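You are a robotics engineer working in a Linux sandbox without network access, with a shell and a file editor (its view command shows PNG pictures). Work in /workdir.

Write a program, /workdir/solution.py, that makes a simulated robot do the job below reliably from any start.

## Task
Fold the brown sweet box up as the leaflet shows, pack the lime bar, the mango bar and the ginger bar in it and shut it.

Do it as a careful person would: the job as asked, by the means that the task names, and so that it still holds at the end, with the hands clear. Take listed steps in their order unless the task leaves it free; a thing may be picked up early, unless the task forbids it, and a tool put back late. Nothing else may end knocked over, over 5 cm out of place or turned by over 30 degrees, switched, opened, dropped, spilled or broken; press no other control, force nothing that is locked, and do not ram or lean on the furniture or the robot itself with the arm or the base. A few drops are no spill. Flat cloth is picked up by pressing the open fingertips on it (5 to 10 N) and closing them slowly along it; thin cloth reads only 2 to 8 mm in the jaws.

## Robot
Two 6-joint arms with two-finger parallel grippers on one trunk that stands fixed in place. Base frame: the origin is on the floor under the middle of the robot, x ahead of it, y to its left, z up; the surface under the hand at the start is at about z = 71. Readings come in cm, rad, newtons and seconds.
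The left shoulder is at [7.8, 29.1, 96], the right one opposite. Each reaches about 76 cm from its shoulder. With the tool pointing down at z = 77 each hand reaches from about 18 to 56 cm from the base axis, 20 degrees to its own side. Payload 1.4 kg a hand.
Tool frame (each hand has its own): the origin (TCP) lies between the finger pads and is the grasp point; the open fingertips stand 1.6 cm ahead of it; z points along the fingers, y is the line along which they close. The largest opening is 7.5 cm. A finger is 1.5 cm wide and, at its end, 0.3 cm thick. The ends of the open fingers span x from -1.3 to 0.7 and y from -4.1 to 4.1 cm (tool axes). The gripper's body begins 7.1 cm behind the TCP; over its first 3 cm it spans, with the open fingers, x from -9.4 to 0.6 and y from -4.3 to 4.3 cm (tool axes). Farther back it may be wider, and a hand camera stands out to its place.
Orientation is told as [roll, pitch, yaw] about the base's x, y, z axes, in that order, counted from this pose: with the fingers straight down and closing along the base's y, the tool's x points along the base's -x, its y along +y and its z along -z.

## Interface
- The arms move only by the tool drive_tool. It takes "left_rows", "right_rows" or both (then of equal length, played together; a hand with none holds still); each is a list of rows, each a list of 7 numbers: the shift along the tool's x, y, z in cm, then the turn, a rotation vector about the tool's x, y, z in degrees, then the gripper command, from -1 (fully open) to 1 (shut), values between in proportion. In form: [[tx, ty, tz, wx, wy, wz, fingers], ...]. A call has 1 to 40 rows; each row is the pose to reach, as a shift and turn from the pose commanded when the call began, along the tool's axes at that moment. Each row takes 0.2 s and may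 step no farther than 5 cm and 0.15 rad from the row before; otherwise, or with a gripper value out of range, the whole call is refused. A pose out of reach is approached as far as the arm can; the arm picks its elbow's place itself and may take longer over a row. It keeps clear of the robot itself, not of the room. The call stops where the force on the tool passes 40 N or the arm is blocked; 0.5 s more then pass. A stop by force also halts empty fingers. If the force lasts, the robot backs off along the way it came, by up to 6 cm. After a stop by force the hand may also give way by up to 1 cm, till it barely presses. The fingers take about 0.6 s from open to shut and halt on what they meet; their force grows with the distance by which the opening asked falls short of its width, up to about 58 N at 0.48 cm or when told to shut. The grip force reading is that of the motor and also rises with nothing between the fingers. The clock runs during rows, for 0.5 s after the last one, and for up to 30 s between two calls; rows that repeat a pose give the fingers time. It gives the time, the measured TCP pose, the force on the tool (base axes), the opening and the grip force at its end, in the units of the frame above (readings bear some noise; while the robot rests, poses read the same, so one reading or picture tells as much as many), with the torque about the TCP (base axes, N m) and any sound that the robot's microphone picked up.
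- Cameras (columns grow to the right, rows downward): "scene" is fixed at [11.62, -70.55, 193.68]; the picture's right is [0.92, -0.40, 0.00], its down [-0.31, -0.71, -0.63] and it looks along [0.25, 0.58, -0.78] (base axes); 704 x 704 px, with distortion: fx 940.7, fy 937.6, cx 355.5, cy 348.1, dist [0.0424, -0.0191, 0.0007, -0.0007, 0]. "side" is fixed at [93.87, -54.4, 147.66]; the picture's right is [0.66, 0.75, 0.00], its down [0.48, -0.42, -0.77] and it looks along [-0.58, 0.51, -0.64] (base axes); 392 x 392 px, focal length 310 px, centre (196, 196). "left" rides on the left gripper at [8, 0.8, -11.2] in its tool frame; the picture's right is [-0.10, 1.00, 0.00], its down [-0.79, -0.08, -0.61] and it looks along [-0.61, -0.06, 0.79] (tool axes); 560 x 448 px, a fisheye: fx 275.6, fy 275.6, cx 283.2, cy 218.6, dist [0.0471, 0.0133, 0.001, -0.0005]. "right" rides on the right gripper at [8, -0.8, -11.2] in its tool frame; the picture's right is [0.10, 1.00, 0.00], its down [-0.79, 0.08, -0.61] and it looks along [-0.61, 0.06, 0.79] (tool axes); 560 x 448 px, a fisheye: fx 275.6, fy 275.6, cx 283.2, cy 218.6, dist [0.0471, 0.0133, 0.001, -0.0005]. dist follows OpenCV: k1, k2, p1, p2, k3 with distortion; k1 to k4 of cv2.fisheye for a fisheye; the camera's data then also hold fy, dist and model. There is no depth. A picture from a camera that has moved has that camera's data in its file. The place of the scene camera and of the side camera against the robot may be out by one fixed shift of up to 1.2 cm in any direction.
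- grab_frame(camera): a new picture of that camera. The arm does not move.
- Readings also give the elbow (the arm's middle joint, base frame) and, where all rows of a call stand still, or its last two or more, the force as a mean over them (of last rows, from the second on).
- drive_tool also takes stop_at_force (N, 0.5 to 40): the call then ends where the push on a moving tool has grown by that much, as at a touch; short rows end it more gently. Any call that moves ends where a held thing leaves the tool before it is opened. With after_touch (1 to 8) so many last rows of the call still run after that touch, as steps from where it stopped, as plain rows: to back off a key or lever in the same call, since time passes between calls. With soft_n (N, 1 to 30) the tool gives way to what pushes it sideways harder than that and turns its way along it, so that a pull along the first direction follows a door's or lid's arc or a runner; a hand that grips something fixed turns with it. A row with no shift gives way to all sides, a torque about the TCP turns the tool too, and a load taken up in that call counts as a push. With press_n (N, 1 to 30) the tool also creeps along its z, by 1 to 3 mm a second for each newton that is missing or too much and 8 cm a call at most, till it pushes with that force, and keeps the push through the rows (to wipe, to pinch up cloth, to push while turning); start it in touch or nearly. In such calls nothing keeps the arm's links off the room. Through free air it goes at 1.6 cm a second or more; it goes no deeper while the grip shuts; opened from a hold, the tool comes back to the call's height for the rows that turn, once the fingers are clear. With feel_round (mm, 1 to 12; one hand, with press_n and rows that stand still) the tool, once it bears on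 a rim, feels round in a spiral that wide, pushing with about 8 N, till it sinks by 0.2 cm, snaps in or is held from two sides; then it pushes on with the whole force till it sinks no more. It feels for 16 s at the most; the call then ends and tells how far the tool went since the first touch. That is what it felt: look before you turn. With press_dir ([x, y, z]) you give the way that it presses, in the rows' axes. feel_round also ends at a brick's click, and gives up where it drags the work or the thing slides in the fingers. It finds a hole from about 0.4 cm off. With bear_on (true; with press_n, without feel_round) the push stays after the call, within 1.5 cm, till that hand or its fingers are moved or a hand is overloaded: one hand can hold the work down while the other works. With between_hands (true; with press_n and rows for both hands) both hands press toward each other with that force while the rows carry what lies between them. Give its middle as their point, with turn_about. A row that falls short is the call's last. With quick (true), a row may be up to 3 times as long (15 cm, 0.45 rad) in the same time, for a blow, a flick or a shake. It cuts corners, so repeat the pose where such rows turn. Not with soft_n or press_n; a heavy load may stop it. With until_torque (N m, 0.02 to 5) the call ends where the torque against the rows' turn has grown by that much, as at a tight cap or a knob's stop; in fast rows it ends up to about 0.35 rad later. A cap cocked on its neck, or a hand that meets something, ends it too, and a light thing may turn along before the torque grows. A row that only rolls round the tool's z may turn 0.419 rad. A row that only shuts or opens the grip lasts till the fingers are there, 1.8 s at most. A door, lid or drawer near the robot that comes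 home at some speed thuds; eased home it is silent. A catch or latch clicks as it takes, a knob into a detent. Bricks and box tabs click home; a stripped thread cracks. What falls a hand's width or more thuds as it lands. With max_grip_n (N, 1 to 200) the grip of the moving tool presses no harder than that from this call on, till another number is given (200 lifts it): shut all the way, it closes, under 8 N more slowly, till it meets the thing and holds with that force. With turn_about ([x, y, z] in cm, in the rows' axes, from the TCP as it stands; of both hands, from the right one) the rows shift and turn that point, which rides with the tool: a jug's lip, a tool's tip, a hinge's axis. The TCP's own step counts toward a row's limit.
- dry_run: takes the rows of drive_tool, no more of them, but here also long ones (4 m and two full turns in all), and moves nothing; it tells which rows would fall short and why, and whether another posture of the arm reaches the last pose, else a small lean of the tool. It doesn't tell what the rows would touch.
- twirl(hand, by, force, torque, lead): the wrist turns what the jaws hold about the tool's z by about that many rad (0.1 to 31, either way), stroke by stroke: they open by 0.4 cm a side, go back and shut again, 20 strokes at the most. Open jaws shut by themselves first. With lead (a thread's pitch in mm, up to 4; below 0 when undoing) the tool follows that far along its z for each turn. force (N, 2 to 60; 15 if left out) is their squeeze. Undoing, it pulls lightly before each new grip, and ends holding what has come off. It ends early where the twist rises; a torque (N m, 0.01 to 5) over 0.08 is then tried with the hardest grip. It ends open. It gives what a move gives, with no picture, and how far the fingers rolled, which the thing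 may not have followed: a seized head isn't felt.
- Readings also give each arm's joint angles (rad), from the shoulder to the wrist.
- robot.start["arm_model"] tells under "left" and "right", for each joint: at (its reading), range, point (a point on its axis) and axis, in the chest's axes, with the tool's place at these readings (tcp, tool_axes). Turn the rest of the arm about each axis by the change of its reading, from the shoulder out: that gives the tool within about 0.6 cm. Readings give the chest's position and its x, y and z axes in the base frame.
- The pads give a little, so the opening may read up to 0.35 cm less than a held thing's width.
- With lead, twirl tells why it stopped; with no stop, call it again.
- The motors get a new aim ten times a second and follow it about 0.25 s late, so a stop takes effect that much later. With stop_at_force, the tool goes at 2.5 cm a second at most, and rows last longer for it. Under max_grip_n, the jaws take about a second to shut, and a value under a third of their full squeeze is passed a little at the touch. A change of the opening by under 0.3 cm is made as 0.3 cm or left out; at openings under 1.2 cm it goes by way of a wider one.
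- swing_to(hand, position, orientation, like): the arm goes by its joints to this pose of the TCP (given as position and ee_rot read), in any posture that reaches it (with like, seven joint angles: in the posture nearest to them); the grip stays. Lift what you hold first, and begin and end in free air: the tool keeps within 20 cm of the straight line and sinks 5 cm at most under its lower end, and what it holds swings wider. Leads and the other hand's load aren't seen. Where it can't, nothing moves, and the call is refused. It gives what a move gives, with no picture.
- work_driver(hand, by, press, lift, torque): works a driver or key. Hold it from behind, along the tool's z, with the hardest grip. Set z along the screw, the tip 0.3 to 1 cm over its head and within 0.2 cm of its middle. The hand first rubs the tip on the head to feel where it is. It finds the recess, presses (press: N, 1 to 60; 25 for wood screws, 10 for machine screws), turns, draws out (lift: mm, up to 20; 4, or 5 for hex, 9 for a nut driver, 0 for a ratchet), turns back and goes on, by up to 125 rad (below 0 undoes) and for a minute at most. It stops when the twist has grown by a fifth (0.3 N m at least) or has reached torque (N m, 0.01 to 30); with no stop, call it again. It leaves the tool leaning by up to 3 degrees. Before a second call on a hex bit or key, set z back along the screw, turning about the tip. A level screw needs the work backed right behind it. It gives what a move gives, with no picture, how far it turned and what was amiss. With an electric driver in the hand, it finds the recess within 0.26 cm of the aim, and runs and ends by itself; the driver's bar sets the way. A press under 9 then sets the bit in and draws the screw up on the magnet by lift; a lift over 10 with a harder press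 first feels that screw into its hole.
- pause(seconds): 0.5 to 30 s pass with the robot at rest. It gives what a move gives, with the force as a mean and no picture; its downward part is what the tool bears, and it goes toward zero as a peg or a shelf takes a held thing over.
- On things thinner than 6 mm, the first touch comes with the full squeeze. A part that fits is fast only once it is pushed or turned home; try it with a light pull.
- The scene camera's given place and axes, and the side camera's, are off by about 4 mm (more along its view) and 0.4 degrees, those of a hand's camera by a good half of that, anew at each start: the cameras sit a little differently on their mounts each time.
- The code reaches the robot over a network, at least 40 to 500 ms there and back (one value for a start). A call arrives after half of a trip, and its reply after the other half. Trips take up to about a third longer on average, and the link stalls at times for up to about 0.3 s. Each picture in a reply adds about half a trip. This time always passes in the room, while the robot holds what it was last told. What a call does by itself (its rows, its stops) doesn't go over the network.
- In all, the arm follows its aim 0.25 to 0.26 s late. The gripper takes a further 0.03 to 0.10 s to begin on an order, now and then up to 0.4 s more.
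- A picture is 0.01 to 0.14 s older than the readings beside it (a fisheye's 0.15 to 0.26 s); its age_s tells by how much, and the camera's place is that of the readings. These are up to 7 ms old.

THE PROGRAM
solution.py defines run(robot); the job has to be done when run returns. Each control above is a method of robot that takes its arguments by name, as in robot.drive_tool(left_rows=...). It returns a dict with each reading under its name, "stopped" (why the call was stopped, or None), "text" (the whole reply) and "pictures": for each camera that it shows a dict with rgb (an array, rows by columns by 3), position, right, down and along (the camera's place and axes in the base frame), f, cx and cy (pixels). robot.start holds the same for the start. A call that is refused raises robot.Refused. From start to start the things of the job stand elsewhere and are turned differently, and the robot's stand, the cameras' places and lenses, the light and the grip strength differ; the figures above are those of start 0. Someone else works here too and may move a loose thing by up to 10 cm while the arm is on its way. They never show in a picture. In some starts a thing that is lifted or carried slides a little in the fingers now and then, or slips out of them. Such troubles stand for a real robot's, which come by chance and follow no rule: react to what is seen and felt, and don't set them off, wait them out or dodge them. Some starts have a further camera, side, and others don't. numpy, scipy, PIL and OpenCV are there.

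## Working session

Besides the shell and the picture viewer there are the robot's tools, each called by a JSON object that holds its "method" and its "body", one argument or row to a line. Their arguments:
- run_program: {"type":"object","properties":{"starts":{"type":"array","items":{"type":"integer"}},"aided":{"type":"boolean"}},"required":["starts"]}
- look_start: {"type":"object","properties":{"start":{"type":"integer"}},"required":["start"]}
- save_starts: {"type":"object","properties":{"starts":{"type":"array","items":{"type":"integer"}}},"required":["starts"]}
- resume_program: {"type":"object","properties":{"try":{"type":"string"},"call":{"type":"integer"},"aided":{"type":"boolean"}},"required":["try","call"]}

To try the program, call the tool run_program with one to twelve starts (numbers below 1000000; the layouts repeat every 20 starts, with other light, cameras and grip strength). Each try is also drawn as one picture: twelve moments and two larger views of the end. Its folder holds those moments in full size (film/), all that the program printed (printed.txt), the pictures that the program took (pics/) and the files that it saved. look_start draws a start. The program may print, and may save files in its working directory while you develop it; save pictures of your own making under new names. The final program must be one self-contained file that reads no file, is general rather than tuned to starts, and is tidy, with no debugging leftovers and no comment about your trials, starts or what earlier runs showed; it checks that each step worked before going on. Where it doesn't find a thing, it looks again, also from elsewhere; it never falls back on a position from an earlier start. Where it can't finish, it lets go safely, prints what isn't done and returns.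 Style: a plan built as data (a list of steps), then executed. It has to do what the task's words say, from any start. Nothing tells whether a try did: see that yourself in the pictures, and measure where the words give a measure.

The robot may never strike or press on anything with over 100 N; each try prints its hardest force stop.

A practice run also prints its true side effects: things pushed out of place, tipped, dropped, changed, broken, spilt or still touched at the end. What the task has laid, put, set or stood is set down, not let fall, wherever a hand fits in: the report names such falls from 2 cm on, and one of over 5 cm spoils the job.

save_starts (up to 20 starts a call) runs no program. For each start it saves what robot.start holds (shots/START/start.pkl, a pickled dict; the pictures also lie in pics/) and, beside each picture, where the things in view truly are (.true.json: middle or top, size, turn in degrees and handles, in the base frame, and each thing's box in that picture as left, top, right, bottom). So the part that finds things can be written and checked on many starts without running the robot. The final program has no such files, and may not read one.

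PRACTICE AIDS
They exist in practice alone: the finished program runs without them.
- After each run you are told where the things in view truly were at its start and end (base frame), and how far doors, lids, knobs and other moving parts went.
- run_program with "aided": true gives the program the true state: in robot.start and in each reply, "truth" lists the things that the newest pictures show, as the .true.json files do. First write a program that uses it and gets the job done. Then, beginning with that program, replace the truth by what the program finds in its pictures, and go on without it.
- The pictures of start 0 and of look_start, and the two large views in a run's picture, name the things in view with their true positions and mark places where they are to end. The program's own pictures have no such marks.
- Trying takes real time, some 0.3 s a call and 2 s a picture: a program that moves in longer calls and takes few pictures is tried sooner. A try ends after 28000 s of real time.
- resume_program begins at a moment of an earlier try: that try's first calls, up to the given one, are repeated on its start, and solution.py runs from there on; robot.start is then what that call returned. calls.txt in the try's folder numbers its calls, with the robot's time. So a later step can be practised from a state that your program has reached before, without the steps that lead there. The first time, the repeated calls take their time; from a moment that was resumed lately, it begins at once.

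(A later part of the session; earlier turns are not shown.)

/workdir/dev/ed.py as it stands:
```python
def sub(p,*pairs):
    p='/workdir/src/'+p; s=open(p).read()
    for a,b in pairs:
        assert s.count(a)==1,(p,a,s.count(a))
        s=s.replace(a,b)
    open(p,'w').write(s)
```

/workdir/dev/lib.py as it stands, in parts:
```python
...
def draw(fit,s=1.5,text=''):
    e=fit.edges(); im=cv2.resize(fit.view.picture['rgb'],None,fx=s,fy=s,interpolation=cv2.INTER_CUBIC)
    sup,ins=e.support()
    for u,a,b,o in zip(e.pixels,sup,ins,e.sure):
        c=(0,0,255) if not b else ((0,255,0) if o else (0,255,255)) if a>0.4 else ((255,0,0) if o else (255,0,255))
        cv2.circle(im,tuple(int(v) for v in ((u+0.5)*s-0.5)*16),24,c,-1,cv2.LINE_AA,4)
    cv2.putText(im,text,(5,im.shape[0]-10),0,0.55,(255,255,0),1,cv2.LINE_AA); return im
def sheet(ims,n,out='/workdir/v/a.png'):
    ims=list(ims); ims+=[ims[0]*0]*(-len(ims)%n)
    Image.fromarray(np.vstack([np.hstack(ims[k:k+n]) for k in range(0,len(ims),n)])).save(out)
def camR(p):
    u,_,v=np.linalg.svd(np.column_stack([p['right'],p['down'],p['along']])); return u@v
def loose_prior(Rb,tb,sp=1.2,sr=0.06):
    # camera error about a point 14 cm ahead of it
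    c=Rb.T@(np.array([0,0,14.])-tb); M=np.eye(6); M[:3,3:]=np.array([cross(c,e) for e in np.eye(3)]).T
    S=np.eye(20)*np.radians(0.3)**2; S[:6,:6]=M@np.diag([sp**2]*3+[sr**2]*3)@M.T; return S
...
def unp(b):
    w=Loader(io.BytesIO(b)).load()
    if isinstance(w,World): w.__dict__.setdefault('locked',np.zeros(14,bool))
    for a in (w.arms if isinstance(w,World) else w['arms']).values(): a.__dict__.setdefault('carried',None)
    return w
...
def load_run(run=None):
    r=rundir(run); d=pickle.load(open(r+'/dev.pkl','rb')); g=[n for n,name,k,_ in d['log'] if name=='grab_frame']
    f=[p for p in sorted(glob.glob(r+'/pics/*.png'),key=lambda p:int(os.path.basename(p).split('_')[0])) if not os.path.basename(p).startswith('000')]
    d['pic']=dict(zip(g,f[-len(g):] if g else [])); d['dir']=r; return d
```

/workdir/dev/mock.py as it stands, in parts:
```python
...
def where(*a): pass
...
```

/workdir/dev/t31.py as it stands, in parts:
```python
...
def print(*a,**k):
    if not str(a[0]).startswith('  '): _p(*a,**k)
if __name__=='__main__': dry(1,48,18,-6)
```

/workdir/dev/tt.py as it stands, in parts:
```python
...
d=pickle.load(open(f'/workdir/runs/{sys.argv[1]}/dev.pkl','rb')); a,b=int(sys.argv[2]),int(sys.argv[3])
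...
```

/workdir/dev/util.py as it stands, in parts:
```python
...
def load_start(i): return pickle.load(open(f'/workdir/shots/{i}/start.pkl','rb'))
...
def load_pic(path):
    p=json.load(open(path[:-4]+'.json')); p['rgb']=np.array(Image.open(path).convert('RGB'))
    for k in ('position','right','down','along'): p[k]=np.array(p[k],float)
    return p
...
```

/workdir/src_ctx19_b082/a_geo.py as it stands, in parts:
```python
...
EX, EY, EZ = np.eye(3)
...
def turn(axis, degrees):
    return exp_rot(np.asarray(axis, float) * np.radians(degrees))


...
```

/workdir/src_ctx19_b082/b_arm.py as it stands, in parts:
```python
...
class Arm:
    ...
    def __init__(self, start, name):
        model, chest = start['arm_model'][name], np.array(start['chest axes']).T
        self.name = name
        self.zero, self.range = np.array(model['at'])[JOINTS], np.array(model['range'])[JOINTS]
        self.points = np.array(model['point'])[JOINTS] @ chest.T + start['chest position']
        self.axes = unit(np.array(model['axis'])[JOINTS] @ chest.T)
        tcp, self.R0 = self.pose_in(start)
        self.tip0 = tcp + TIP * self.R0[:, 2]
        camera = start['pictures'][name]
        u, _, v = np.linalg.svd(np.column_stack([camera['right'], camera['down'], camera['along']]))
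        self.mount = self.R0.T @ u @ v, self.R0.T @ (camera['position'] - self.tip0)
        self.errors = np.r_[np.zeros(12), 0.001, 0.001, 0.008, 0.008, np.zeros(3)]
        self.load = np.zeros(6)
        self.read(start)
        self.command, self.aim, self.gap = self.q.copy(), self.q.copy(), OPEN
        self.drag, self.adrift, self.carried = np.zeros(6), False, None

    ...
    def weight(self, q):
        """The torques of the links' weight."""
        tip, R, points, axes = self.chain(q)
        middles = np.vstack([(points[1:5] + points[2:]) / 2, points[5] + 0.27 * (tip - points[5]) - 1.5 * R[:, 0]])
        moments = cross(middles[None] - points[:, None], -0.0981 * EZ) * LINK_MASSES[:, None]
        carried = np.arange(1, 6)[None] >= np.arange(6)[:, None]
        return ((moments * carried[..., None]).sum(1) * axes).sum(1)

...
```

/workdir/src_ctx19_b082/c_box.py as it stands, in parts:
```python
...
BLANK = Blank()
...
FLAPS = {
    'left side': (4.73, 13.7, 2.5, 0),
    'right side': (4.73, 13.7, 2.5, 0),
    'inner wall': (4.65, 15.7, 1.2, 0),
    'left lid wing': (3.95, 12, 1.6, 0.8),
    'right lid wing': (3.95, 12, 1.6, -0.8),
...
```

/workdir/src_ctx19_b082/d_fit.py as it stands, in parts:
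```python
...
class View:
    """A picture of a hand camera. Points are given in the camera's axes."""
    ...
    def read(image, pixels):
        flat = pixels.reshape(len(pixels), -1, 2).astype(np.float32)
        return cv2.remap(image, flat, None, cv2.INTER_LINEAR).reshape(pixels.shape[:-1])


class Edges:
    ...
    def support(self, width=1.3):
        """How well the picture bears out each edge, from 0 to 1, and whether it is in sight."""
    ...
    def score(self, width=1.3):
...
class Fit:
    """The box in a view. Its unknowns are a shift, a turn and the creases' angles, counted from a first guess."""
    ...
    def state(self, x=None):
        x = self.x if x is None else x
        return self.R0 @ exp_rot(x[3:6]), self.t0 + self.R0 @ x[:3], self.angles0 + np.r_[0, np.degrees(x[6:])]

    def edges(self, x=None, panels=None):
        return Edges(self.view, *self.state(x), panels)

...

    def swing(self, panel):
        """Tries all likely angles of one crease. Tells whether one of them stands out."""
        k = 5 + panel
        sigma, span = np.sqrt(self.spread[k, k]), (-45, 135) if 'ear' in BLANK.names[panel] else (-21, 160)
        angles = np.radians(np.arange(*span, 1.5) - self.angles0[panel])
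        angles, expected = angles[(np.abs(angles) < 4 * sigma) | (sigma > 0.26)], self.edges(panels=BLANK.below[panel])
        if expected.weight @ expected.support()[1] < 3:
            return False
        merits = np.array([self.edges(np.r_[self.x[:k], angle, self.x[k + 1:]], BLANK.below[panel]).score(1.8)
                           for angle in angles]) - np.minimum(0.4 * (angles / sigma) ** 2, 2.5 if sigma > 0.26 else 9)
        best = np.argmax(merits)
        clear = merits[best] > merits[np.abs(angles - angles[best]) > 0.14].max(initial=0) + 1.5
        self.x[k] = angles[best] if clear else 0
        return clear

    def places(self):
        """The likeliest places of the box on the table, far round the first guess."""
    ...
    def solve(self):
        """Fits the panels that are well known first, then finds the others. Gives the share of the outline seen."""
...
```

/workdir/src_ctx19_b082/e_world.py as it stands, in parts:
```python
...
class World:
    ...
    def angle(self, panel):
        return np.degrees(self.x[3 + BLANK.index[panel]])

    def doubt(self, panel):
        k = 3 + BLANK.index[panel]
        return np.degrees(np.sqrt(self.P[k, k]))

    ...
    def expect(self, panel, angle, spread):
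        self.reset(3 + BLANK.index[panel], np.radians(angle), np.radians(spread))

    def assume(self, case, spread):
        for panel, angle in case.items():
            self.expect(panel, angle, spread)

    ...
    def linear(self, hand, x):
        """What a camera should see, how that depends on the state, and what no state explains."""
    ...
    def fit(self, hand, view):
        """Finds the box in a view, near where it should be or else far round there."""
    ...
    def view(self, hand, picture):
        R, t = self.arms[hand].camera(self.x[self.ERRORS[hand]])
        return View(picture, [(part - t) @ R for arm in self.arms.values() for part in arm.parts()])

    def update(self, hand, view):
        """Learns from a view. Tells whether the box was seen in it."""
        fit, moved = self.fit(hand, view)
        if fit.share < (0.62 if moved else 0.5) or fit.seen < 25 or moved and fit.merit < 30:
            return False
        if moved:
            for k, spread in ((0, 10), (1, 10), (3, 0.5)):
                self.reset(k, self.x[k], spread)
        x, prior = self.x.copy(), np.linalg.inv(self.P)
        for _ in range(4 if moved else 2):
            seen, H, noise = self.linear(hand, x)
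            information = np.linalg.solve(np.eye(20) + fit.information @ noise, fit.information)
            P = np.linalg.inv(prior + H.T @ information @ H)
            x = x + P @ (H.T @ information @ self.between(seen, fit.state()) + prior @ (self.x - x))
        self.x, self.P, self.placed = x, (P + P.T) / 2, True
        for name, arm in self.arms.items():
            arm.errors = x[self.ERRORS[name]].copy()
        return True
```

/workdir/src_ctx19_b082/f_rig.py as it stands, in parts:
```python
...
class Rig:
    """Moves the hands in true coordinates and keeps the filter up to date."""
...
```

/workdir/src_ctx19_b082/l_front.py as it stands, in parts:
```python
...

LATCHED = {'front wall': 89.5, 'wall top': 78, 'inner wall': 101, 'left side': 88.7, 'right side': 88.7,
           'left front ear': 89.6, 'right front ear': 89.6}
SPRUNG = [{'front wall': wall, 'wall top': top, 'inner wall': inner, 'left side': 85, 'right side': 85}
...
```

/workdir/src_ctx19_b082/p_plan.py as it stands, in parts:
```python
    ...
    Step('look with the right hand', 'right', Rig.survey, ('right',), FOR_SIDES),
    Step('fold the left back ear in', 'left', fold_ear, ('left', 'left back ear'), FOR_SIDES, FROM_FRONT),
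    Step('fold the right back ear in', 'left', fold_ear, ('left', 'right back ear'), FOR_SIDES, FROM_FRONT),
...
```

View /workdir/v/a.png

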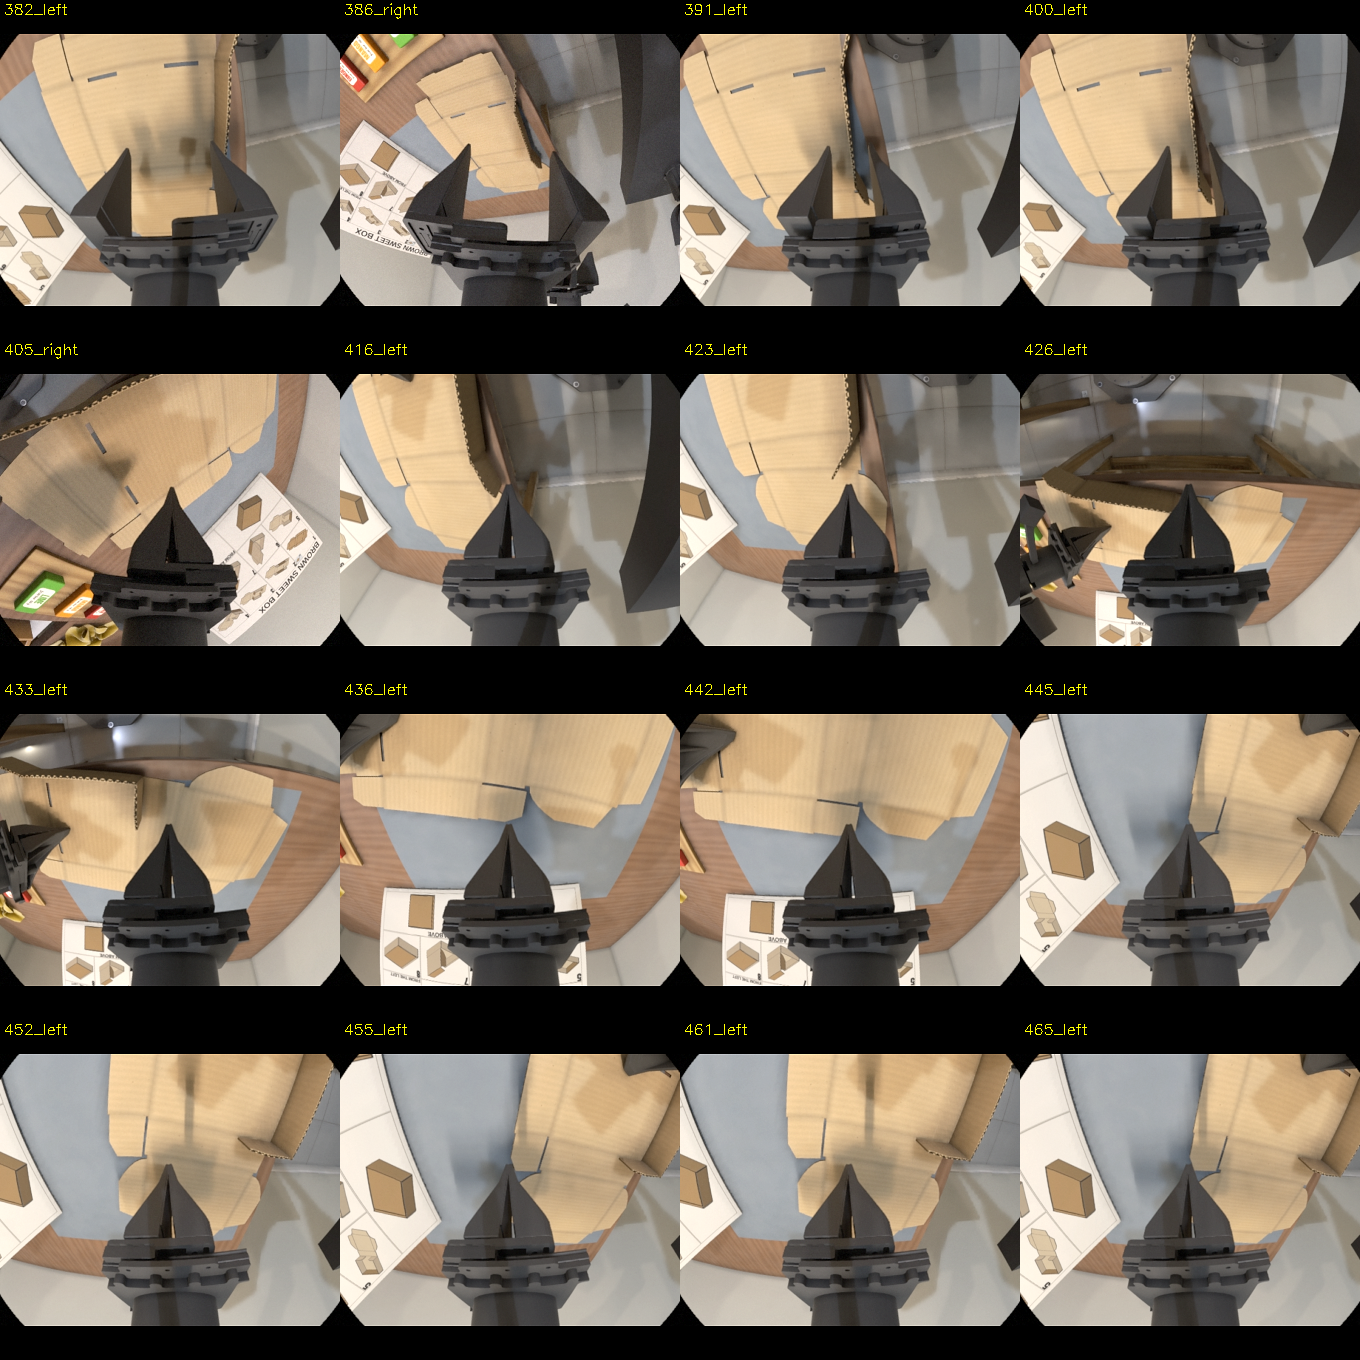

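```bash
cd /workdir; python3 dev/sheet.py 082_start40 left,right -i 25:41 -s 340 -r 60
```

```text
16
```

View /workdir/v/a.png

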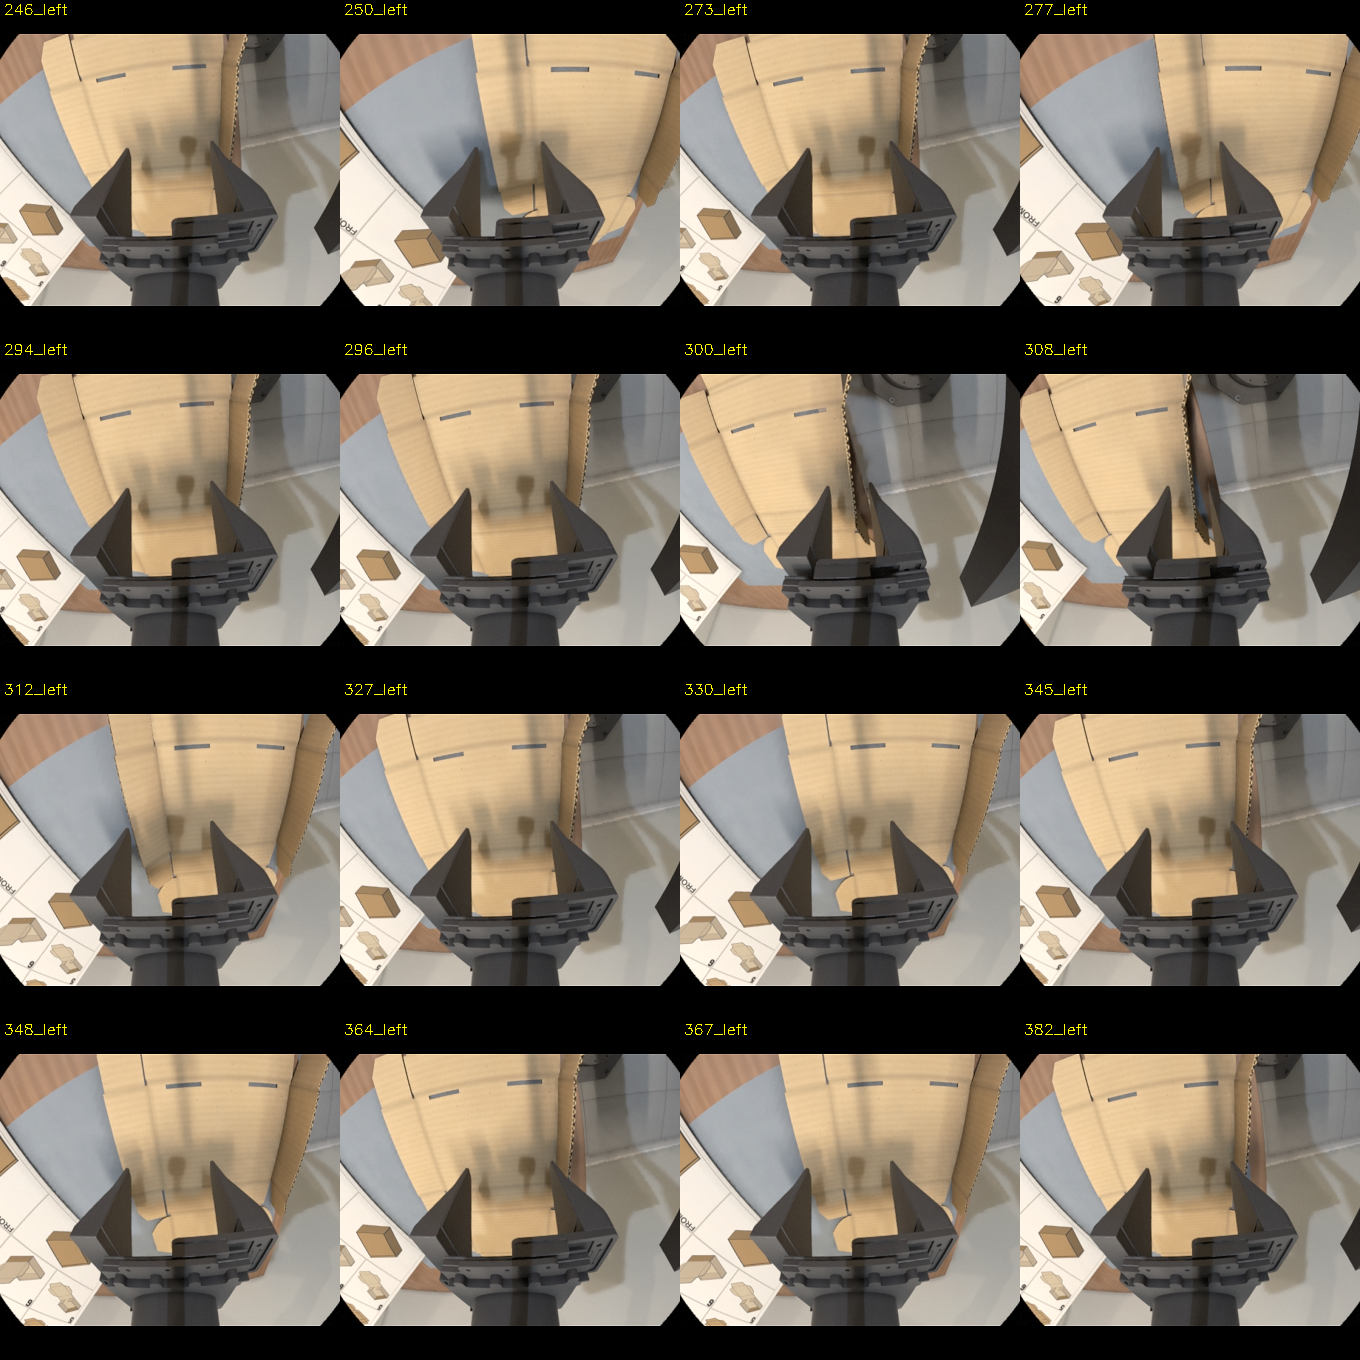

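```bash
cd /workdir; cat dev/lib.py | head -80; cat dev/tt.py; python3 - <<'EOF'
exec(open('/workdir/dev/lib.py').read())
import glob
for f in sorted(glob.glob('runs/08[13]_start*')):
    r=f.split('/')[1]; d=load_run(r); S={s[0]:n for n,s in d['snaps'].items()}
    if 'iw' not in S: continue
    def row(a,b):
        o=[]
        for L in d['looks']:
            if a<L[0]<=b:
                w=unp(L[2]); t=[t for t in L[3] if 'inner wall' in t['name']]
                o.append(f"{w.angle('inner wall'):.0f}/{t[0].get('angle',t[0].get('turned_to',0)) if t else -1}")
        return ' '.join(o)
    if r.endswith('20'): print([t for t in d['looks'][3][3] if 'wall' in t['name']][:1])
EOF
```

```text
import sys,glob,json,pickle,time,os
sys.path.insert(0,'/workdir/dev')
from util import *
for f in sorted(glob.glob('/workdir/src/*.py')): exec(compile(open(f).read(),f,'exec'))
np.set_printoptions(precision=2,suppress=True,linewidth=170)
def draw(fit,s=1.5,text=''):
    e=fit.edges(); im=cv2.resize(fit.view.picture['rgb'],None,fx=s,fy=s,interpolation=cv2.INTER_CUBIC)
    sup,ins=e.support()
    for u,a,b,o in zip(e.pixels,sup,ins,e.sure):
        c=(0,0,255) if not b else ((0,255,0) if o else (0,255,255)) if a>0.4 else ((255,0,0) if o else (255,0,255))
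        cv2.circle(im,tuple(int(v) for v in ((u+0.5)*s-0.5)*16),24,c,-1,cv2.LINE_AA,4)
    cv2.putText(im,text,(5,im.shape[0]-10),0,0.55,(255,255,0),1,cv2.LINE_AA); return im
def sheet(ims,n,out='/workdir/v/a.png'):
    ims=list(ims); ims+=[ims[0]*0]*(-len(ims)%n)
    Image.fromarray(np.vstack([np.hstack(ims[k:k+n]) for k in range(0,len(ims),n)])).save(out)
def camR(p):
    u,_,v=np.linalg.svd(np.column_stack([p['right'],p['down'],p['along']])); return u@v
def loose_prior(Rb,tb,sp=1.2,sr=0.06):
    # camera error about a point 14 cm ahead of it
    c=Rb.T@(np.array([0,0,14.])-tb); M=np.eye(6); M[:3,3:]=np.array([cross(c,e) for e in np.eye(3)]).T
    S=np.eye(20)*np.radians(0.3)**2; S[:6,:6]=M@np.diag([sp**2]*3+[sr**2]*3)@M.T; return S
import io,types
class Loader(pickle.Unpickler):
    def find_class(s,m,n): return globals()[n] if m=='boxdev' else super().find_class(m,n)
def unp(b):
    w=Loader(io.BytesIO(b)).load()
    if isinstance(w,World): w.__dict__.setdefault('locked',np.zeros(14,bool))
    for a in (w.arms if isinstance(w,World) else w['arms']).values(): a.__dict__.setdefault('carried',None)
    return w
def rundir(run=None): return f'/workdir/runs/{run}' if run and os.path.isdir(f'/workdir/runs/{run}') else sorted(glob.glob(f'/workdir/runs/{run or ""}*'))[-1]
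def load_run(run=None):
    r=rundir(run); d=pickle.load(open(r+'/dev.pkl','rb')); g=[n for n,name,k,_ in d['log'] if name=='grab_frame']
    f=[p for p in sorted(glob.glob(r+'/pics/*.png'),key=lambda p:int(os.path.basename(p).split('_')[0])) if not os.path.basename(p).startswith('000')]
    d['pic']=dict(zip(g,f[-len(g):] if g else [])); d['dir']=r; return d
#!/usr/bin/env python3
"""tt.py RUNDIR a b panels : compact truth per drive call, with box pose and tilt"""
import sys,pickle,numpy as np
d=pickle.load(open(f'/workdir/runs/{sys.argv[1]}/dev.pkl','rb')); a,b=int(sys.argv[2]),int(sys.argv[3])
want=sys.argv[4].split(','); last=None; step=int(sys.argv[5]) if len(sys.argv)>5 else 1; i=0
def short(n): return ''.join(w[0] for w in n.split()) if ' ' in n else n
for n,name,k,r in d['log']:
    if not a<=n<=b or name!='drive_tool': continue
    T={short(t['name'].replace('brown sweet box','').strip()):t for t in r.get('truth') or []}
    h=[x[0] for x in k if x.endswith('_rows')]
    s=' '.join(f"{p} {T[p].get('now'):.0f}" if 'now' in T[p] else f"{p} {np.round(T[p]['centre'],1).tolist()}" for p in want if p in T); bx=T.get('')
    s+=bx and f" box {bx['centre'][0]:.1f} {bx['centre'][1]:.1f} {bx['centre'][2]:.1f} {bx['yaw']} t{bx.get('tilt')}" or ''
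    i+=1
    if s!=last and i%step==0: print(n,*h,s,(r.get('stopped') or '')[:40])
    last=s
[{'name': 'brown sweet box back wall', 'centre': [44.3, 27.0, 73.2], 'moves': 'turns', 'axis': [0.99, 0.16, 0.0], 'pivot': [44.7, 24.7, 73.2], 'now': -0.0, 'shut_open': [90.0, 0.0]}]
```

```bash
cd /workdir; cat > dev/t49.py <<'EOF'
exec(open('/workdir/dev/lib.py').read())
for f in sorted(glob.glob('runs/'+sys.argv[1]+'_start*')):
    r=f.split('/')[1]; d=load_run(r); S={s[0]:n for n,s in d['snaps'].items()}
    def row(a,b,p):
        o=[]
        for L in d['looks']:
            if S.get(a,1e9)<L[0]<=S.get(b,1e9):
                w=unp(L[2]); t=[t for t in L[3] if t['name'].endswith(p)]
                o.append(f"{w.angle(p):.0f}/"+(f"{t[0]['now']:.0f}" if t else '?'))
        return ' '.join(o)
    print(r,' | '.join(row(*a.split(':')) for a in sys.argv[2:]))
EOF
python3 dev/t49.py '08[13]' 'iw:far:inner wall' 'rfe:lift:inner wall'; python3 dev/t49.py '08[13]' 'far:surv:right side'
```

```text
081_start20 -0/-0 12/10 9/10 19/22 | 21/22 22/22 21/22 21/22 21/22 50/49 51/49 85/81
081_start22  | 
081_start23 -0/0 12/10 9/10 19/22 | 21/22 21/22 21/22 21/22 21/22 50/46 47/46 85/83 85/83 85/85
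081_start24 -0/-0 12/11 9/11 19/22 | 21/22 21/22 21/22 21/22 21/22 50/50 52/50 85/81
081_start25 -0/0 12/11 11/11 19/20 | 20/20 21/20 20/20 20/20 20/20 50/50 52/50 85/85
081_start26 -0/-0 8/8 8/8 13/14 13/14 19/21 | 21/21 21/21 20/21 21/21 21/21 50/47 50/47 85/83
081_start28 -0/0 12/11 10/11 18/20 | 20/20 20/20 19/20 19/20 20/20 50/51 52/51 85/86
081_start29 -0/-0 12/10 10/10 18/20 | 19/20 19/20 19/20 20/20 20/20 20/20 50/51 54/51 85/85
081_start31 -0/0 12/11 9/11 18/19 | 18/19 19/19 19/19 19/19 19/19 50/50 52/50 85/86
081_start33 -0/-0 12/12 10/12 19/23 | 22/22 22/22 22/22 22/22 22/22 50/45 48/45 85/83
081_start36 -0/-0 12/11 9/11 18/21 | 19/21 19/21 18/21 19/21 19/21 50/51 53/51 85/84
081_start39 -0/-0 12/11 9/11 19/22 | 21/22 21/22 21/22 21/22 21/22 50/50 51/50 85/84
083_start40 -0/-0 12/11 9/11 19/23 | 
083_start42 -0/-0 12/11 10/11 19/21 | 
083_start48 0/-0 12/11 10/11 14/16 15/16 | 
081_start20 -0/1 12/11 9/11 25/28 26/28 27/28 26/28 29/29 28/29 28/35 31/35 48/49 51/49 80/79 82/79 82/81
081_start22 
081_start23 -1/0 12/8 5/8 19/22 18/22 31/35 29/35 48/50 51/50 47/50 47/50 80/77 80/77 82/81
081_start24 -1/0 12/13 9/13 18/22 17/22 31/36 27/36 48/50 53/50 48/50 47/50 80/78 80/78 82/81
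081_start25 -1/0 16/15 16/15 28/30 30/30 38/37 38/37 39/37 48/49 46/49 80/79 81/79 82/81
081_start26 -1/0 8/8 6/8 19/22 21/22 32/36 32/36 32/36 48/49 48/49 80/75 77/75 82/80
081_start28 -1/1 20/20 20/20 31/35 31/35 31/35 48/49 49/49 80/76 79/76 82/81
081_start29 -1/0 0/0 -1/0 12/12 14/12 26/30 30/30 29/28 29/28 29/28 28/29 28/29 28/29 29/30 29/30 29/30 38/38 38/38 38/38 48/50 48/50 48/50 48/50 80/79 81/79 82/82
081_start31 -1/0 12/10 8/10 24/28 25/28 36/43 36/43 41/43 80/75 77/75 82/81
081_start33 -1/0 20/17 15/17 29/34 31/34 33/34 33/34 33/34 48/49 51/49 49/49 48/49 80/79 81/79 82/81
081_start36 -1/0 0/-0 -2/-0 0/0 -2/0 12/10 8/10 8/13 11/13 26/26 24/26 36/32 36/32 36/32 30/32 29/32 48/51 51/51 80/79 81/79 82/81
081_start39 -1/0 12/13 10/13 26/30 25/30 30/31 30/31 30/31 48/50 51/50 49/50 49/50 80/79 81/79 82/82
083_start40 -1/0 1/0 -2/0 12/10 8/10 8/12 11/12 26/24 23/24 24/26 24/26 48/49 51/49 49/49 48/49 80/77 80/77 82/81
083_start42 -1/0 20/20 21/20 31/34 31/34 39/34 48/49 46/49 80/74 76/74 82/80
083_start48 -1/0 19/20 17/20 30/34 28/34 48/50 49/50 47/50 47/50 80/75 78/75 82/80
```

```bash
cd /workdir; diff <(sed -n '/^def raise_inner_wall/,/^def crease_inner/p' src_ctx17*/l_front.py | head -30) <(sed -n '/^def raise_inner_wall/,/^def crease_inner/p' src/l_front.py); ls -d src_*; cat > dev/t50.py <<'EOF'
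"""wide swing gains on 082_start40 pictures"""
exec(open('/workdir/dev/lib.py').read())
def gains(fit,panel):
    k=5+panel; cur=fit.state()[2][panel]; e=fit.edges(panels=BLANK.below[panel]); sup,ins=e.support(1.8); w=e.weight@ins
    A=np.arange(-9,160,3.); m=np.array([fit.edges(np.r_[fit.x[:k],np.radians(a-fit.angles0[panel]),fit.x[k+1:]],BLANK.below[panel]).score(1.8) for a in A])
    now=e.score(1.8); far=np.abs(A-cur)>9; b=np.flatnonzero(far)[m[far].argmax()]
    return cur,w,now,A[b],m[b]
if __name__=='__main__':
  rig=Rig(types.SimpleNamespace(start=load_start(0)))
  ims=[]
  for n,rs in ((273,30),(277,30),(294,48),(294,62),(294,75),(296,75),(300,75),(308,75),(312,75),(312,62),(327,77),(330,77),(345,80),(348,80),(382,80),(391,80),(436,80)):
    p=load_pic(f'/workdir/runs/082_start40/pics/{n}_left.png'); R=camR(p); t=np.array(p['position'])
    ang=np.zeros(15)
    for k,v in {'left side':86,'left front ear':-17,'left back ear':-17 if n<420 else 86,'inner wall':21,'right side':rs}.items(): ang[BLANK.index[k]]=v
    Rb=R.T@turn(EZ,-10); tb=R.T@(np.array([40.5,17.3,73.15])-t)
    cov=[]
    for sg in (-1,1):
        P=np.array([(x,sg*y,-h) for h in np.linspace(0,8.7,4) for x in (0.6,-0.8-h) for y in (3.6,4.1+0.23*h)]); cov.append((P-rig.arms['left'].mount[1])@rig.arms['left'].mount[0])
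    P=np.array([(x, y, z) for x in (-9.4, -4, 0.8) for y in np.linspace(-5, 5, 5) for z in (-8.7, -12, -15, -19)]); cov.append((P-rig.arms['left'].mount[1])@rig.arms['left'].mount[0])
    v=View(p,cov); S=loose_prior(Rb,tb,1.5,0.07); S[6:,6:]=np.diag(np.radians(np.where(ang[1:]!=0,2,0.3))**2)
    g=Fit(v,Rb,tb,ang,S); fits=[Fit(v,*g.state(np.r_[x,np.zeros(14)]),S).solve() for x in g.places()]+[g.solve()]; f=max(fits,key=lambda f:f.merit)
    print(n,rs,f'share {f.share:.2f} seen {f.seen:.0f} merit {f.merit:.0f}',np.round(gains(f,BLANK.index['right side']),1)); ims.append(draw(f,0.8,f'{n} {rs}'))
  sheet(ims[2:14],3)
EOF
python3 dev/t50.py
```

```text
7,9c7,9
<             lean = np.interp(angle, (45, 100), (tilt, 0))
<             y = -13 - 4.8 * cos(angle) + (4.8 * sin(angle) - 1.1) * sin(lean - 13) / cos(lean - 13)
<             return facing(world, flip, y, 1.1, lean, push=push)
---
>             lean = np.interp(angle, (36, 52, 96), (tilt, 28, 6))
>             y = -13 - 4.8 * cos(angle) + (4.8 * sin(angle) - 0.8) * sin(lean - 13) / cos(lean - 13)
>             return facing(world, flip, y, 0.8, lean, push=push)
12,13c12,13
<         down = [facing(world, flip, -18.7, z, tilt) for z in (8, 1.1)]
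<         push = [ramp(angle, 2) for angle in (36, 48, 60, 74, 88, 100) if angle > start]
---
>         down = [facing(world, flip, -18.7, z, tilt) for z in (8, 0.8)]
>         push = [ramp(angle, 2) for angle in (26, 34, 42, 52, 62, 74, 86, 96) if angle > min(start, 45)]
16,19c16,17
<     ways = rig.approach('right', lambda: plan_front(rig, strokes, 'the inner wall', (30, 25)), lambda: world.beyond('inner wall', 60))
<     if ways:
<         push_inner_wall(rig, *ways, 50)
<         rig.look('right')
---
>     rig.achieve('right', lambda: plan_front(rig, strokes, 'the inner wall'), lambda *ways: push_inner_wall(rig, *ways, 50),
>                 lambda: world.beyond('inner wall', 41), 'the inner wall does not come up', 3)
src_ctx12
src_ctx13
src_ctx14
src_ctx15
src_ctx16a
src_ctx17_start
src_ctx18_b081
src_ctx18_start
src_ctx19_b082
273 30 share 0.86 seen 96 merit 48 [29.1 45.  28.4 57.  20.8]
277 30 share 0.83 seen 125 merit 58 [28.2 25.3 14.9 -9.   4.1]
294 48 share 0.84 seen 88 merit 43 [47.3 37.  22.8 36.  21.5]
294 62 share 0.57 seen 87 merit 17 [51.7 36.   5.1 42.  12.6]
294 75 share 0.72 seen 93 merit 33 [74.8 98.   8.9 12.  19.4]
296 75 share 0.71 seen 94 merit 33 [74.8 99.   8.7 12.  19.7]
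300 75 share 0.70 seen 138 merit 45 [67.4 88.4 28.7 42.  26.7]
308 75 share 0.73 seen 128 merit 46 [65.  90.4 29.1 39.  27.7]
312 75 share 0.62 seen 172 merit 41 [ 74.7 121.9 -34.3  42.   16. ]
312 62 share 0.61 seen 175 merit 40 [ 62.7  85.2 -30.5  42.   18. ]
327 77 share 0.76 seen 98 merit 39 [ 73.5 104.   16.6  21.   30.3]
330 77 share 0.63 seen 171 merit 42 [ 75.9 122.  -33.1   0.   13.4]
345 80 share 0.75 seen 100 merit 38 [ 76.7 106.   15.1  18.   31.2]
348 80 share 0.64 seen 167 merit 43 [ 78.9 121.  -32.6   0.   13.2]
382 80 share 0.60 seen 92 merit 21 [81.6 91.  13.1  0.  22.6]
391 80 share 0.73 seen 116 merit 41 [ 88.  126.7  18.8  15.   29.7]
436 80 share 0.57 seen 125 merit 24 [ 78.1 128.8 -35.3   9.   29.2]
```

View /workdir/v/a.png

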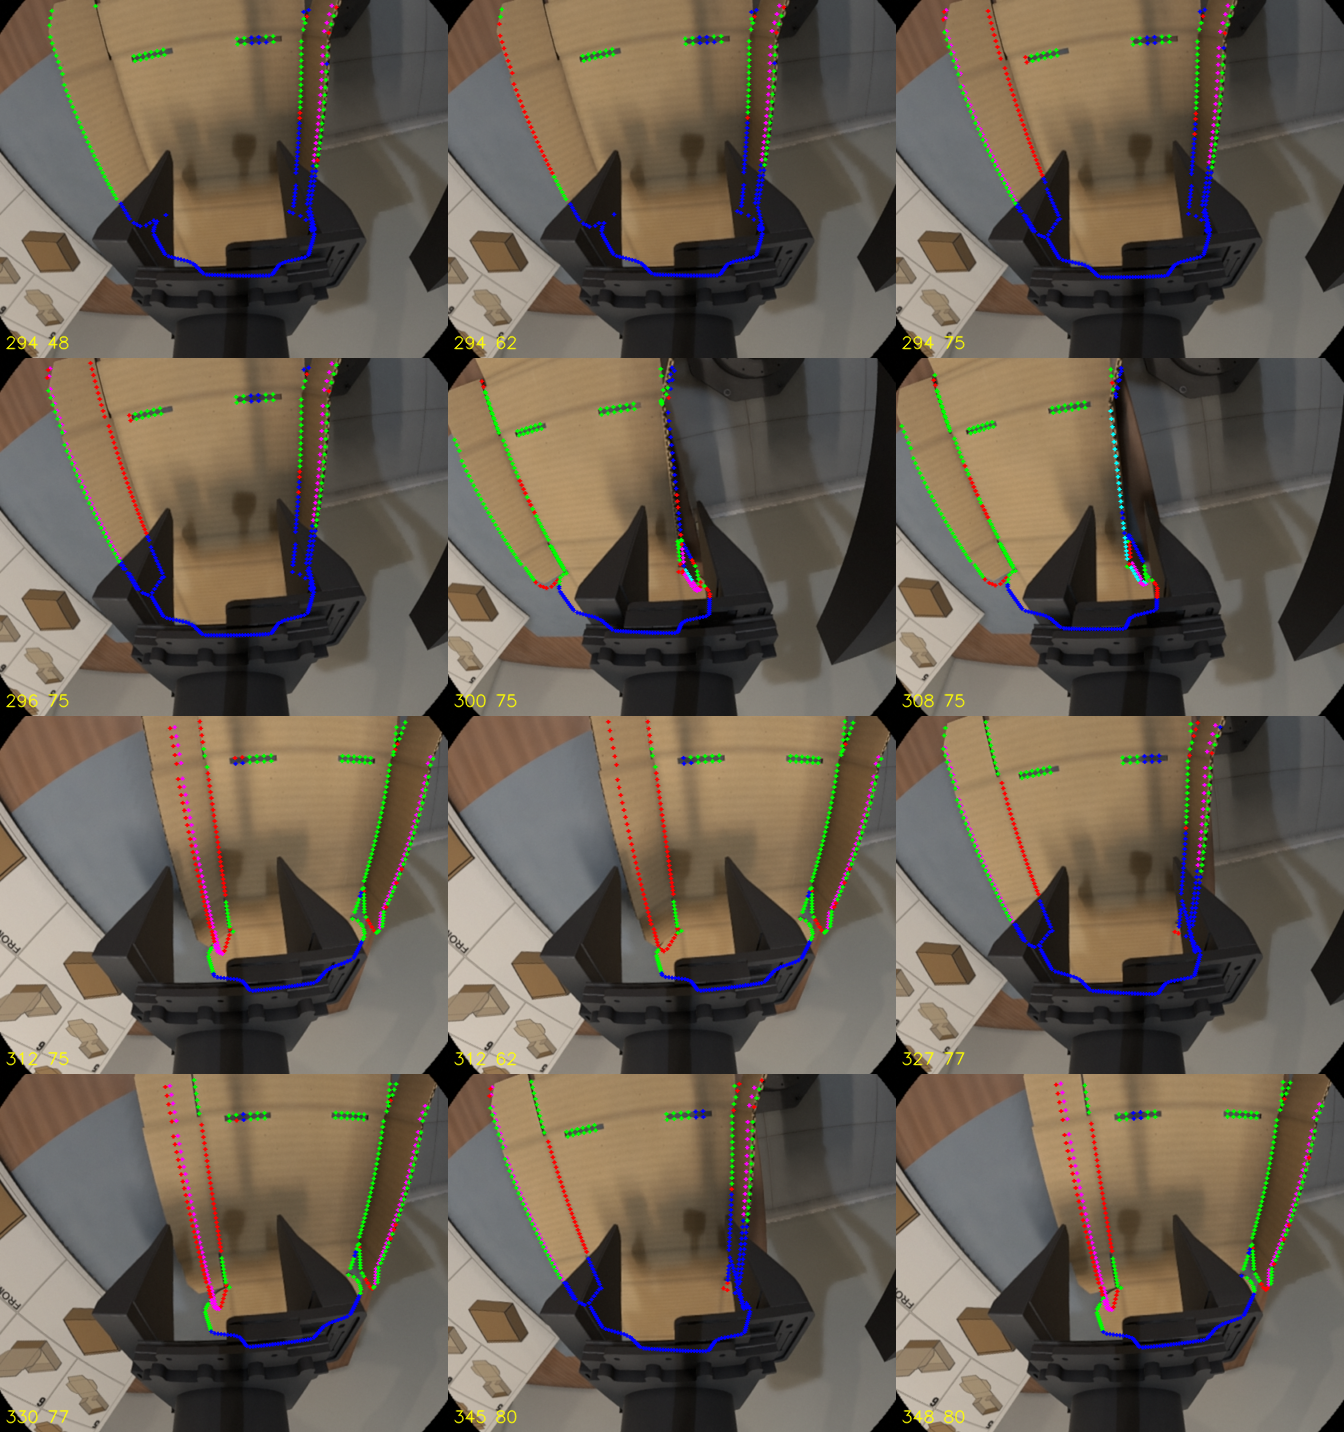

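```bash
cd /workdir; cat dev/t44.py; cat > dev/t51.py <<'EOF'
"""false alarms of a wide swing on logged looks"""
exec(open('/workdir/dev/t50.py').read().split("if __name__")[0])
for r in sys.argv[1:]:
    d=load_run(r); S=sorted((n,s[0]) for n,s in d['snaps'].items()); t0=time.time(); cnt=0
    for L in d['looks']:
        n=L[0]; w=unp(L[2]); p=load_pic(d['pic'][n]); v=w.view(L[1],p)
        if not w.placed: continue
        seen,H,noise=w.linear(L[1],w.x); f=Fit(v,*seen,H@w.P@H.T+4*noise).solve()
        if f.share<0.45: continue
        T={t['name'].replace('brown sweet box ',''):t.get('now') for t in L[3]}
        for i in range(1,15):
            if w.locked[i-1]: continue
            e=f.edges(panels=BLANK.below[i])
            if e.score(1.8)>-3: continue
            cur,wt,now,a,m=gains(f,i); cnt+=1
            if m-now>6: print(r,n,[s for k,s in S if k<n][-1],L[1],f"share {f.share:.2f} {BLANK.names[i]} est {cur:.0f} sd {w.doubt(BLANK.names[i]):.0f} true {T.get(BLANK.names[i])} score {now:.1f} -> {a:.0f} {m:.1f} gain {m-now:.1f}",flush=True)
    print(r,'swings',cnt,'time',round(time.time()-t0))
EOF
(python3 dev/t51.py 081_start{20,23,24,25,26} > /tmp/a1.txt 2>&1 &  python3 dev/t51.py 081_start{28,29,31,33,36} > /tmp/a2.txt 2>&1; wait); cat /tmp/a1.txt /tmp/a2.txt | cut -c4-170
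```

```text
"""t44.py out step RUNS: share / errors on recorded looks"""
exec(open('/workdir/dev/lib.py').read())
out={}
for run in sys.argv[3:]:
    d=load_run(run); S=[]
    for l in d['looks'][1::int(sys.argv[2])]:
        if l[0] not in d['pic']: continue
        p=load_pic(d['pic'][l[0]]); w=unp(l[2]); v=w.view(l[1],p)
        seen,H,noise=w.linear(l[1],w.x); f=Fit(v,*seen,H@w.P@H.T+4*noise).solve()
        T={t['name'].replace('brown sweet box','').strip():t.get('now') for t in l[3]}
        a=f.state()[2]; e=[abs(a[BLANK.index[n]]-t) for n,t in T.items() if n in BLANK.index and t is not None]
        S.append((l[0],f.share,f.merit,sum(x>6 for x in e)))
    S=np.array(S); out[run]=S; print(run,len(S),'share',S[:,1].mean().round(3),'low',(S[:,1]<0.5).sum(),'merit',S[:,2].mean().round(1),'bad',S[:,3].sum())
pickle.dump(out,open(sys.argv[1],'wb'))
ceback (most recent call last):
ile "/workdir/dev/t51.py", line 6, in <module>
 n=L[0]; w=unp(L[2]); p=load_pic(d['pic'][n]); v=w.view(L[1],p)
                                 ~~~~~~~~^^^
Error: 2
ceback (most recent call last):
ile "/workdir/dev/t51.py", line 6, in <module>
 n=L[0]; w=unp(L[2]); p=load_pic(d['pic'][n]); v=w.view(L[1],p)
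                                 ~~~~~~~~^^^
Error: 2
```

```bash
cd /workdir; sed -i "s/    for L in d\['looks'\]:/    for L in d['looks'][1:]:/" dev/t51.py; export OMP_NUM_THREADS=1 OPENBLAS_NUM_THREADS=1; (timeout 500 python3 dev/t51.py 081_start{20,23,24,25,26} > /tmp/a1.txt 2>&1 &  timeout 500 python3 dev/t51.py 081_start{28,29,31,33,36} > /tmp/a2.txt 2>&1; wait); cat /tmp/a1.txt /tmp/a2.txt | cut -c10-170 | awk '$NF>9 || /swings/'; cat /tmp/a1.txt /tmp/a2.txt | wc -l
```

```text
20 582 roll left share 0.63 front wall est 49 sd 1 true 50.5 score -17.5 -> 123 -3.4 gain 14.1
20 582 roll left share 0.63 inner wall est 81 sd 1 true 65.6 score -17.4 -> 69 -3.0 gain 14.3
20 swings 7 time 25
23 561 roll left share 0.69 front wall est 49 sd 1 true 50.9 score -17.5 -> 123 -2.6 gain 15.0
23 561 roll left share 0.69 inner wall est 82 sd 1 true 69.5 score -16.8 -> 9 -5.1 gain 11.7
23 swings 10 time 29
24 505 raise right share 0.77 wall top est -0 sd 1 true 1.2 score -7.1 -> 60 12.2 gain 19.3
24 505 raise right share 0.77 inner wall est 67 sd 8 true 67.1 score -7.1 -> 12 2.9 gain 9.9
24 swings 19 time 38
25 135 side left share 0.61 left side est 55 sd 40 true 34.8 score -19.2 -> 36 16.7 gain 35.9
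25 1017 back left share 0.46 lid flap est 63 sd 1 true None score -5.2 -> 42 14.3 gain 19.5
25 1035 back left share 0.46 lid flap est 64 sd 1 true None score -7.1 -> 42 13.5 gain 20.6
25 1053 back left share 0.46 lid flap est 64 sd 1 true None score -4.4 -> 42 14.4 gain 18.9
25 1063 back left share 0.57 lid flap est 68 sd 3 true None score -6.5 -> 45 18.8 gain 25.3
25 1086 back left share 0.45 lid flap est 67 sd 1 true None score -4.6 -> 45 13.3 gain 17.9
25 1105 back left share 0.50 right lid wing est 98 sd 1 true None score -6.7 -> 135 2.8 gain 9.6
25 swings 31 time 45
26 151 iw left share 0.81 left side est 90 sd 1 true 90.6 score -5.8 -> 69 4.1 gain 9.9
26 314 lbe left share 0.77 left front ear est -9 sd 5 true -27.4 score -12.6 -> 96 -1.4 gain 11.2
26 swings 17 time 36
28 swings 4 time 23
29 438 lbe left share 0.81 left front ear est -9 sd 5 true -27.4 score -11.4 -> 48 -1.5 gain 9.9
29 447 lbe left share 0.81 left front ear est -9 sd 5 true -27.4 score -12.5 -> 45 -1.6 gain 10.9
29 swings 38 time 46
31 152 iw left share 0.83 left side est 91 sd 1 true 88.1 score -11.8 -> 57 -0.8 gain 11.1
31 484 raise right share 0.75 wall top est -0 sd 1 true 0.4 score -3.8 -> 42 10.8 gain 14.6
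31 487 raise right share 0.76 wall top est -0 sd 1 true 0.4 score -3.0 -> 42 9.6 gain 12.6
31 497 raise right share 0.73 wall top est -0 sd 1 true 0.4 score -3.6 -> 48 9.5 gain 13.2
31 swings 12 time 45
33 swings 4 time 35
36 swings 7 time 41
46
```

```bash
cd /workdir/dev; cat > /tmp/e1.py <<'EOF'
from ed import sub
sub('d_fit.py',
("""    def swing(self, panel):
""","""    def merits(self, panel, angles):
        \"\"\"How well the view bears out a panel and those on it, for each of these turns of its crease.\"\"\"
        k = 5 + panel
        return np.array([self.edges(np.r_[self.x[:k], angle, self.x[k + 1:]], BLANK.below[panel]).score(1.8) for angle in angles])

    def strays(self, names):
        \"\"\"Those of the flaps that the view belies where they are fitted and shows elsewhere, with their angles.\"\"\"
        found, angles = {}, np.arange(-3, 125, 3.0)
        for name in names:
            panel = BLANK.index[name]
            fitted, = self.merits(panel, [self.x[5 + panel]])
            if fitted < -3:
                merits = self.merits(panel, np.radians(angles - self.angles0[panel]))
                if merits.max() > max(5, fitted + 12):
                    found[name] = angles[merits.argmax()]
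        return found

    def swing(self, panel):
"""),
("""        merits = np.array([self.edges(np.r_[self.x[:k], angle, self.x[k + 1:]], BLANK.below[panel]).score(1.8)
                           for angle in angles]) - np.minimum(0.4 * (angles / sigma) ** 2, 2.5 if sigma > 0.26 else 9)
""","""        merits = self.merits(panel, angles) - np.minimum(0.4 * (angles / sigma) ** 2, 2.5 if sigma > 0.26 else 9)
"""))
sub('e_world.py',
("""        fit, moved = self.fit(hand, view)
        if fit.share < (0.62""","""        fit, moved = self.fit(hand, view)
        strays = fit.strays(name for name in FLAPS if fit.share > 0.45 and not self.locked[BLANK.index[name] - 1])
        if strays:
            print('    STRAYS', strays, round(fit.share, 2), moved)  # DEV
            self.assume(strays, 5)
            fit, moved = self.fit(hand, view)
        if fit.share < (0.62"""))
EOF
PYTHONPATH=. python3 /tmp/e1.py; cd ..; cat > dev/t52.py <<'EOF'
"""a flap's estimate is put wrong: does update heal it?"""
exec(open('/workdir/dev/lib.py').read())
P={'side':'left side','far':'right side','iw':'inner wall','rwing':'right lid wing','lwing':'left lid wing','flap':'lid flap'}
_p=print
for r in sys.argv[1:]:
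    d=load_run(r); S=sorted((n,s[0]) for n,s in d['snaps'].items()); out={}
    for L in d['looks'][1:]:
        n=L[0]; st=[s for k,s in S if k<n][-1]
        if st not in P: continue
        w=unp(L[2]); p=load_pic(d['pic'][n]); v=w.view(L[1],p); pan=P[st]; a=w.angle(pan)
        if w.doubt(pan)>5: continue
        w.expect(pan,a+30 if a<50 else a-30,1); w.P[:]=w.P
        print=lambda *a:None
        ok=w.update(L[1],v); out.setdefault(st,[]).append(f"{a:.0f}>{w.angle(pan):.0f}"+('' if ok else '!'))
    for k in out: _p(r,k,*out[k])
EOF
export OMP_NUM_THREADS=1 OPENBLAS_NUM_THREADS=1; (timeout 500 python3 dev/t52.py 081_start{20,23} > /tmp/a1.txt 2>&1 &  timeout 500 python3 dev/t52.py 081_start{28,31} > /tmp/a2.txt 2>&1; wait); cat /tmp/a1.txt /tmp/a2.txt
```

```text
081_start20 side -0>28 -0>29 -0>29 16>46! 28>25 34>33 35>34 49>49
081_start20 iw -0>0 9>10
081_start20 far -0>30! 9>39! 26>56! 26>28 28>28 31>34 51>23
081_start20 rwing -1>29 -1>29 -1>29 8>38 25>55 31>61 50>80
081_start20 lwing 0>30 0>30 0>3 16>46 26>56 28>58 28>58 28>58 31>61 31>61 30>60 30>60 50>80
081_start20 flap -0>1 11>12 29>30 41>71
081_start23 side -0>30! 20>48 33>63 37>68 41>71
081_start23 iw -0>1 9>10
081_start23 far -1>28 5>33 18>21 29>34 51>23 47>77 47>49
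081_start23 rwing -1>29 14>44 28>58 45>75
081_start23 lwing -0>0 16>46 22>52 31>61 50>80
081_start23 flap -0>30 11>13 29>30 32>32 41>71
081_start28 side -0>29 15>9 24>26 25>26 26>51 37>35 45>75
081_start28 iw -0>2 10>11
081_start28 far -1>29! 20>50! 49>48
081_start28 rwing -1>29 -1>29 -1>29 7>37 25>55 50>20
081_start28 lwing 0>30 0>30 0>0 16>46 24>54 31>62 49>79
081_start28 flap -0>3 12>12 29>59! 35>36 50>20
081_start31 side -0>29 -0>21 10>40! 23>48 49>48 48>48 48>49
081_start31 iw -0>1 9>8
081_start31 far -1>29! 8>38! 25>55! 41>43
081_start31 rwing -1>29 10>40 10>40 10>40 22>52 49>48
081_start31 lwing 0>30 0>30 0>-3 8>38 22>52 32>62 50>80
081_start31 flap -0>30! 11>12 29>30 49>80
```

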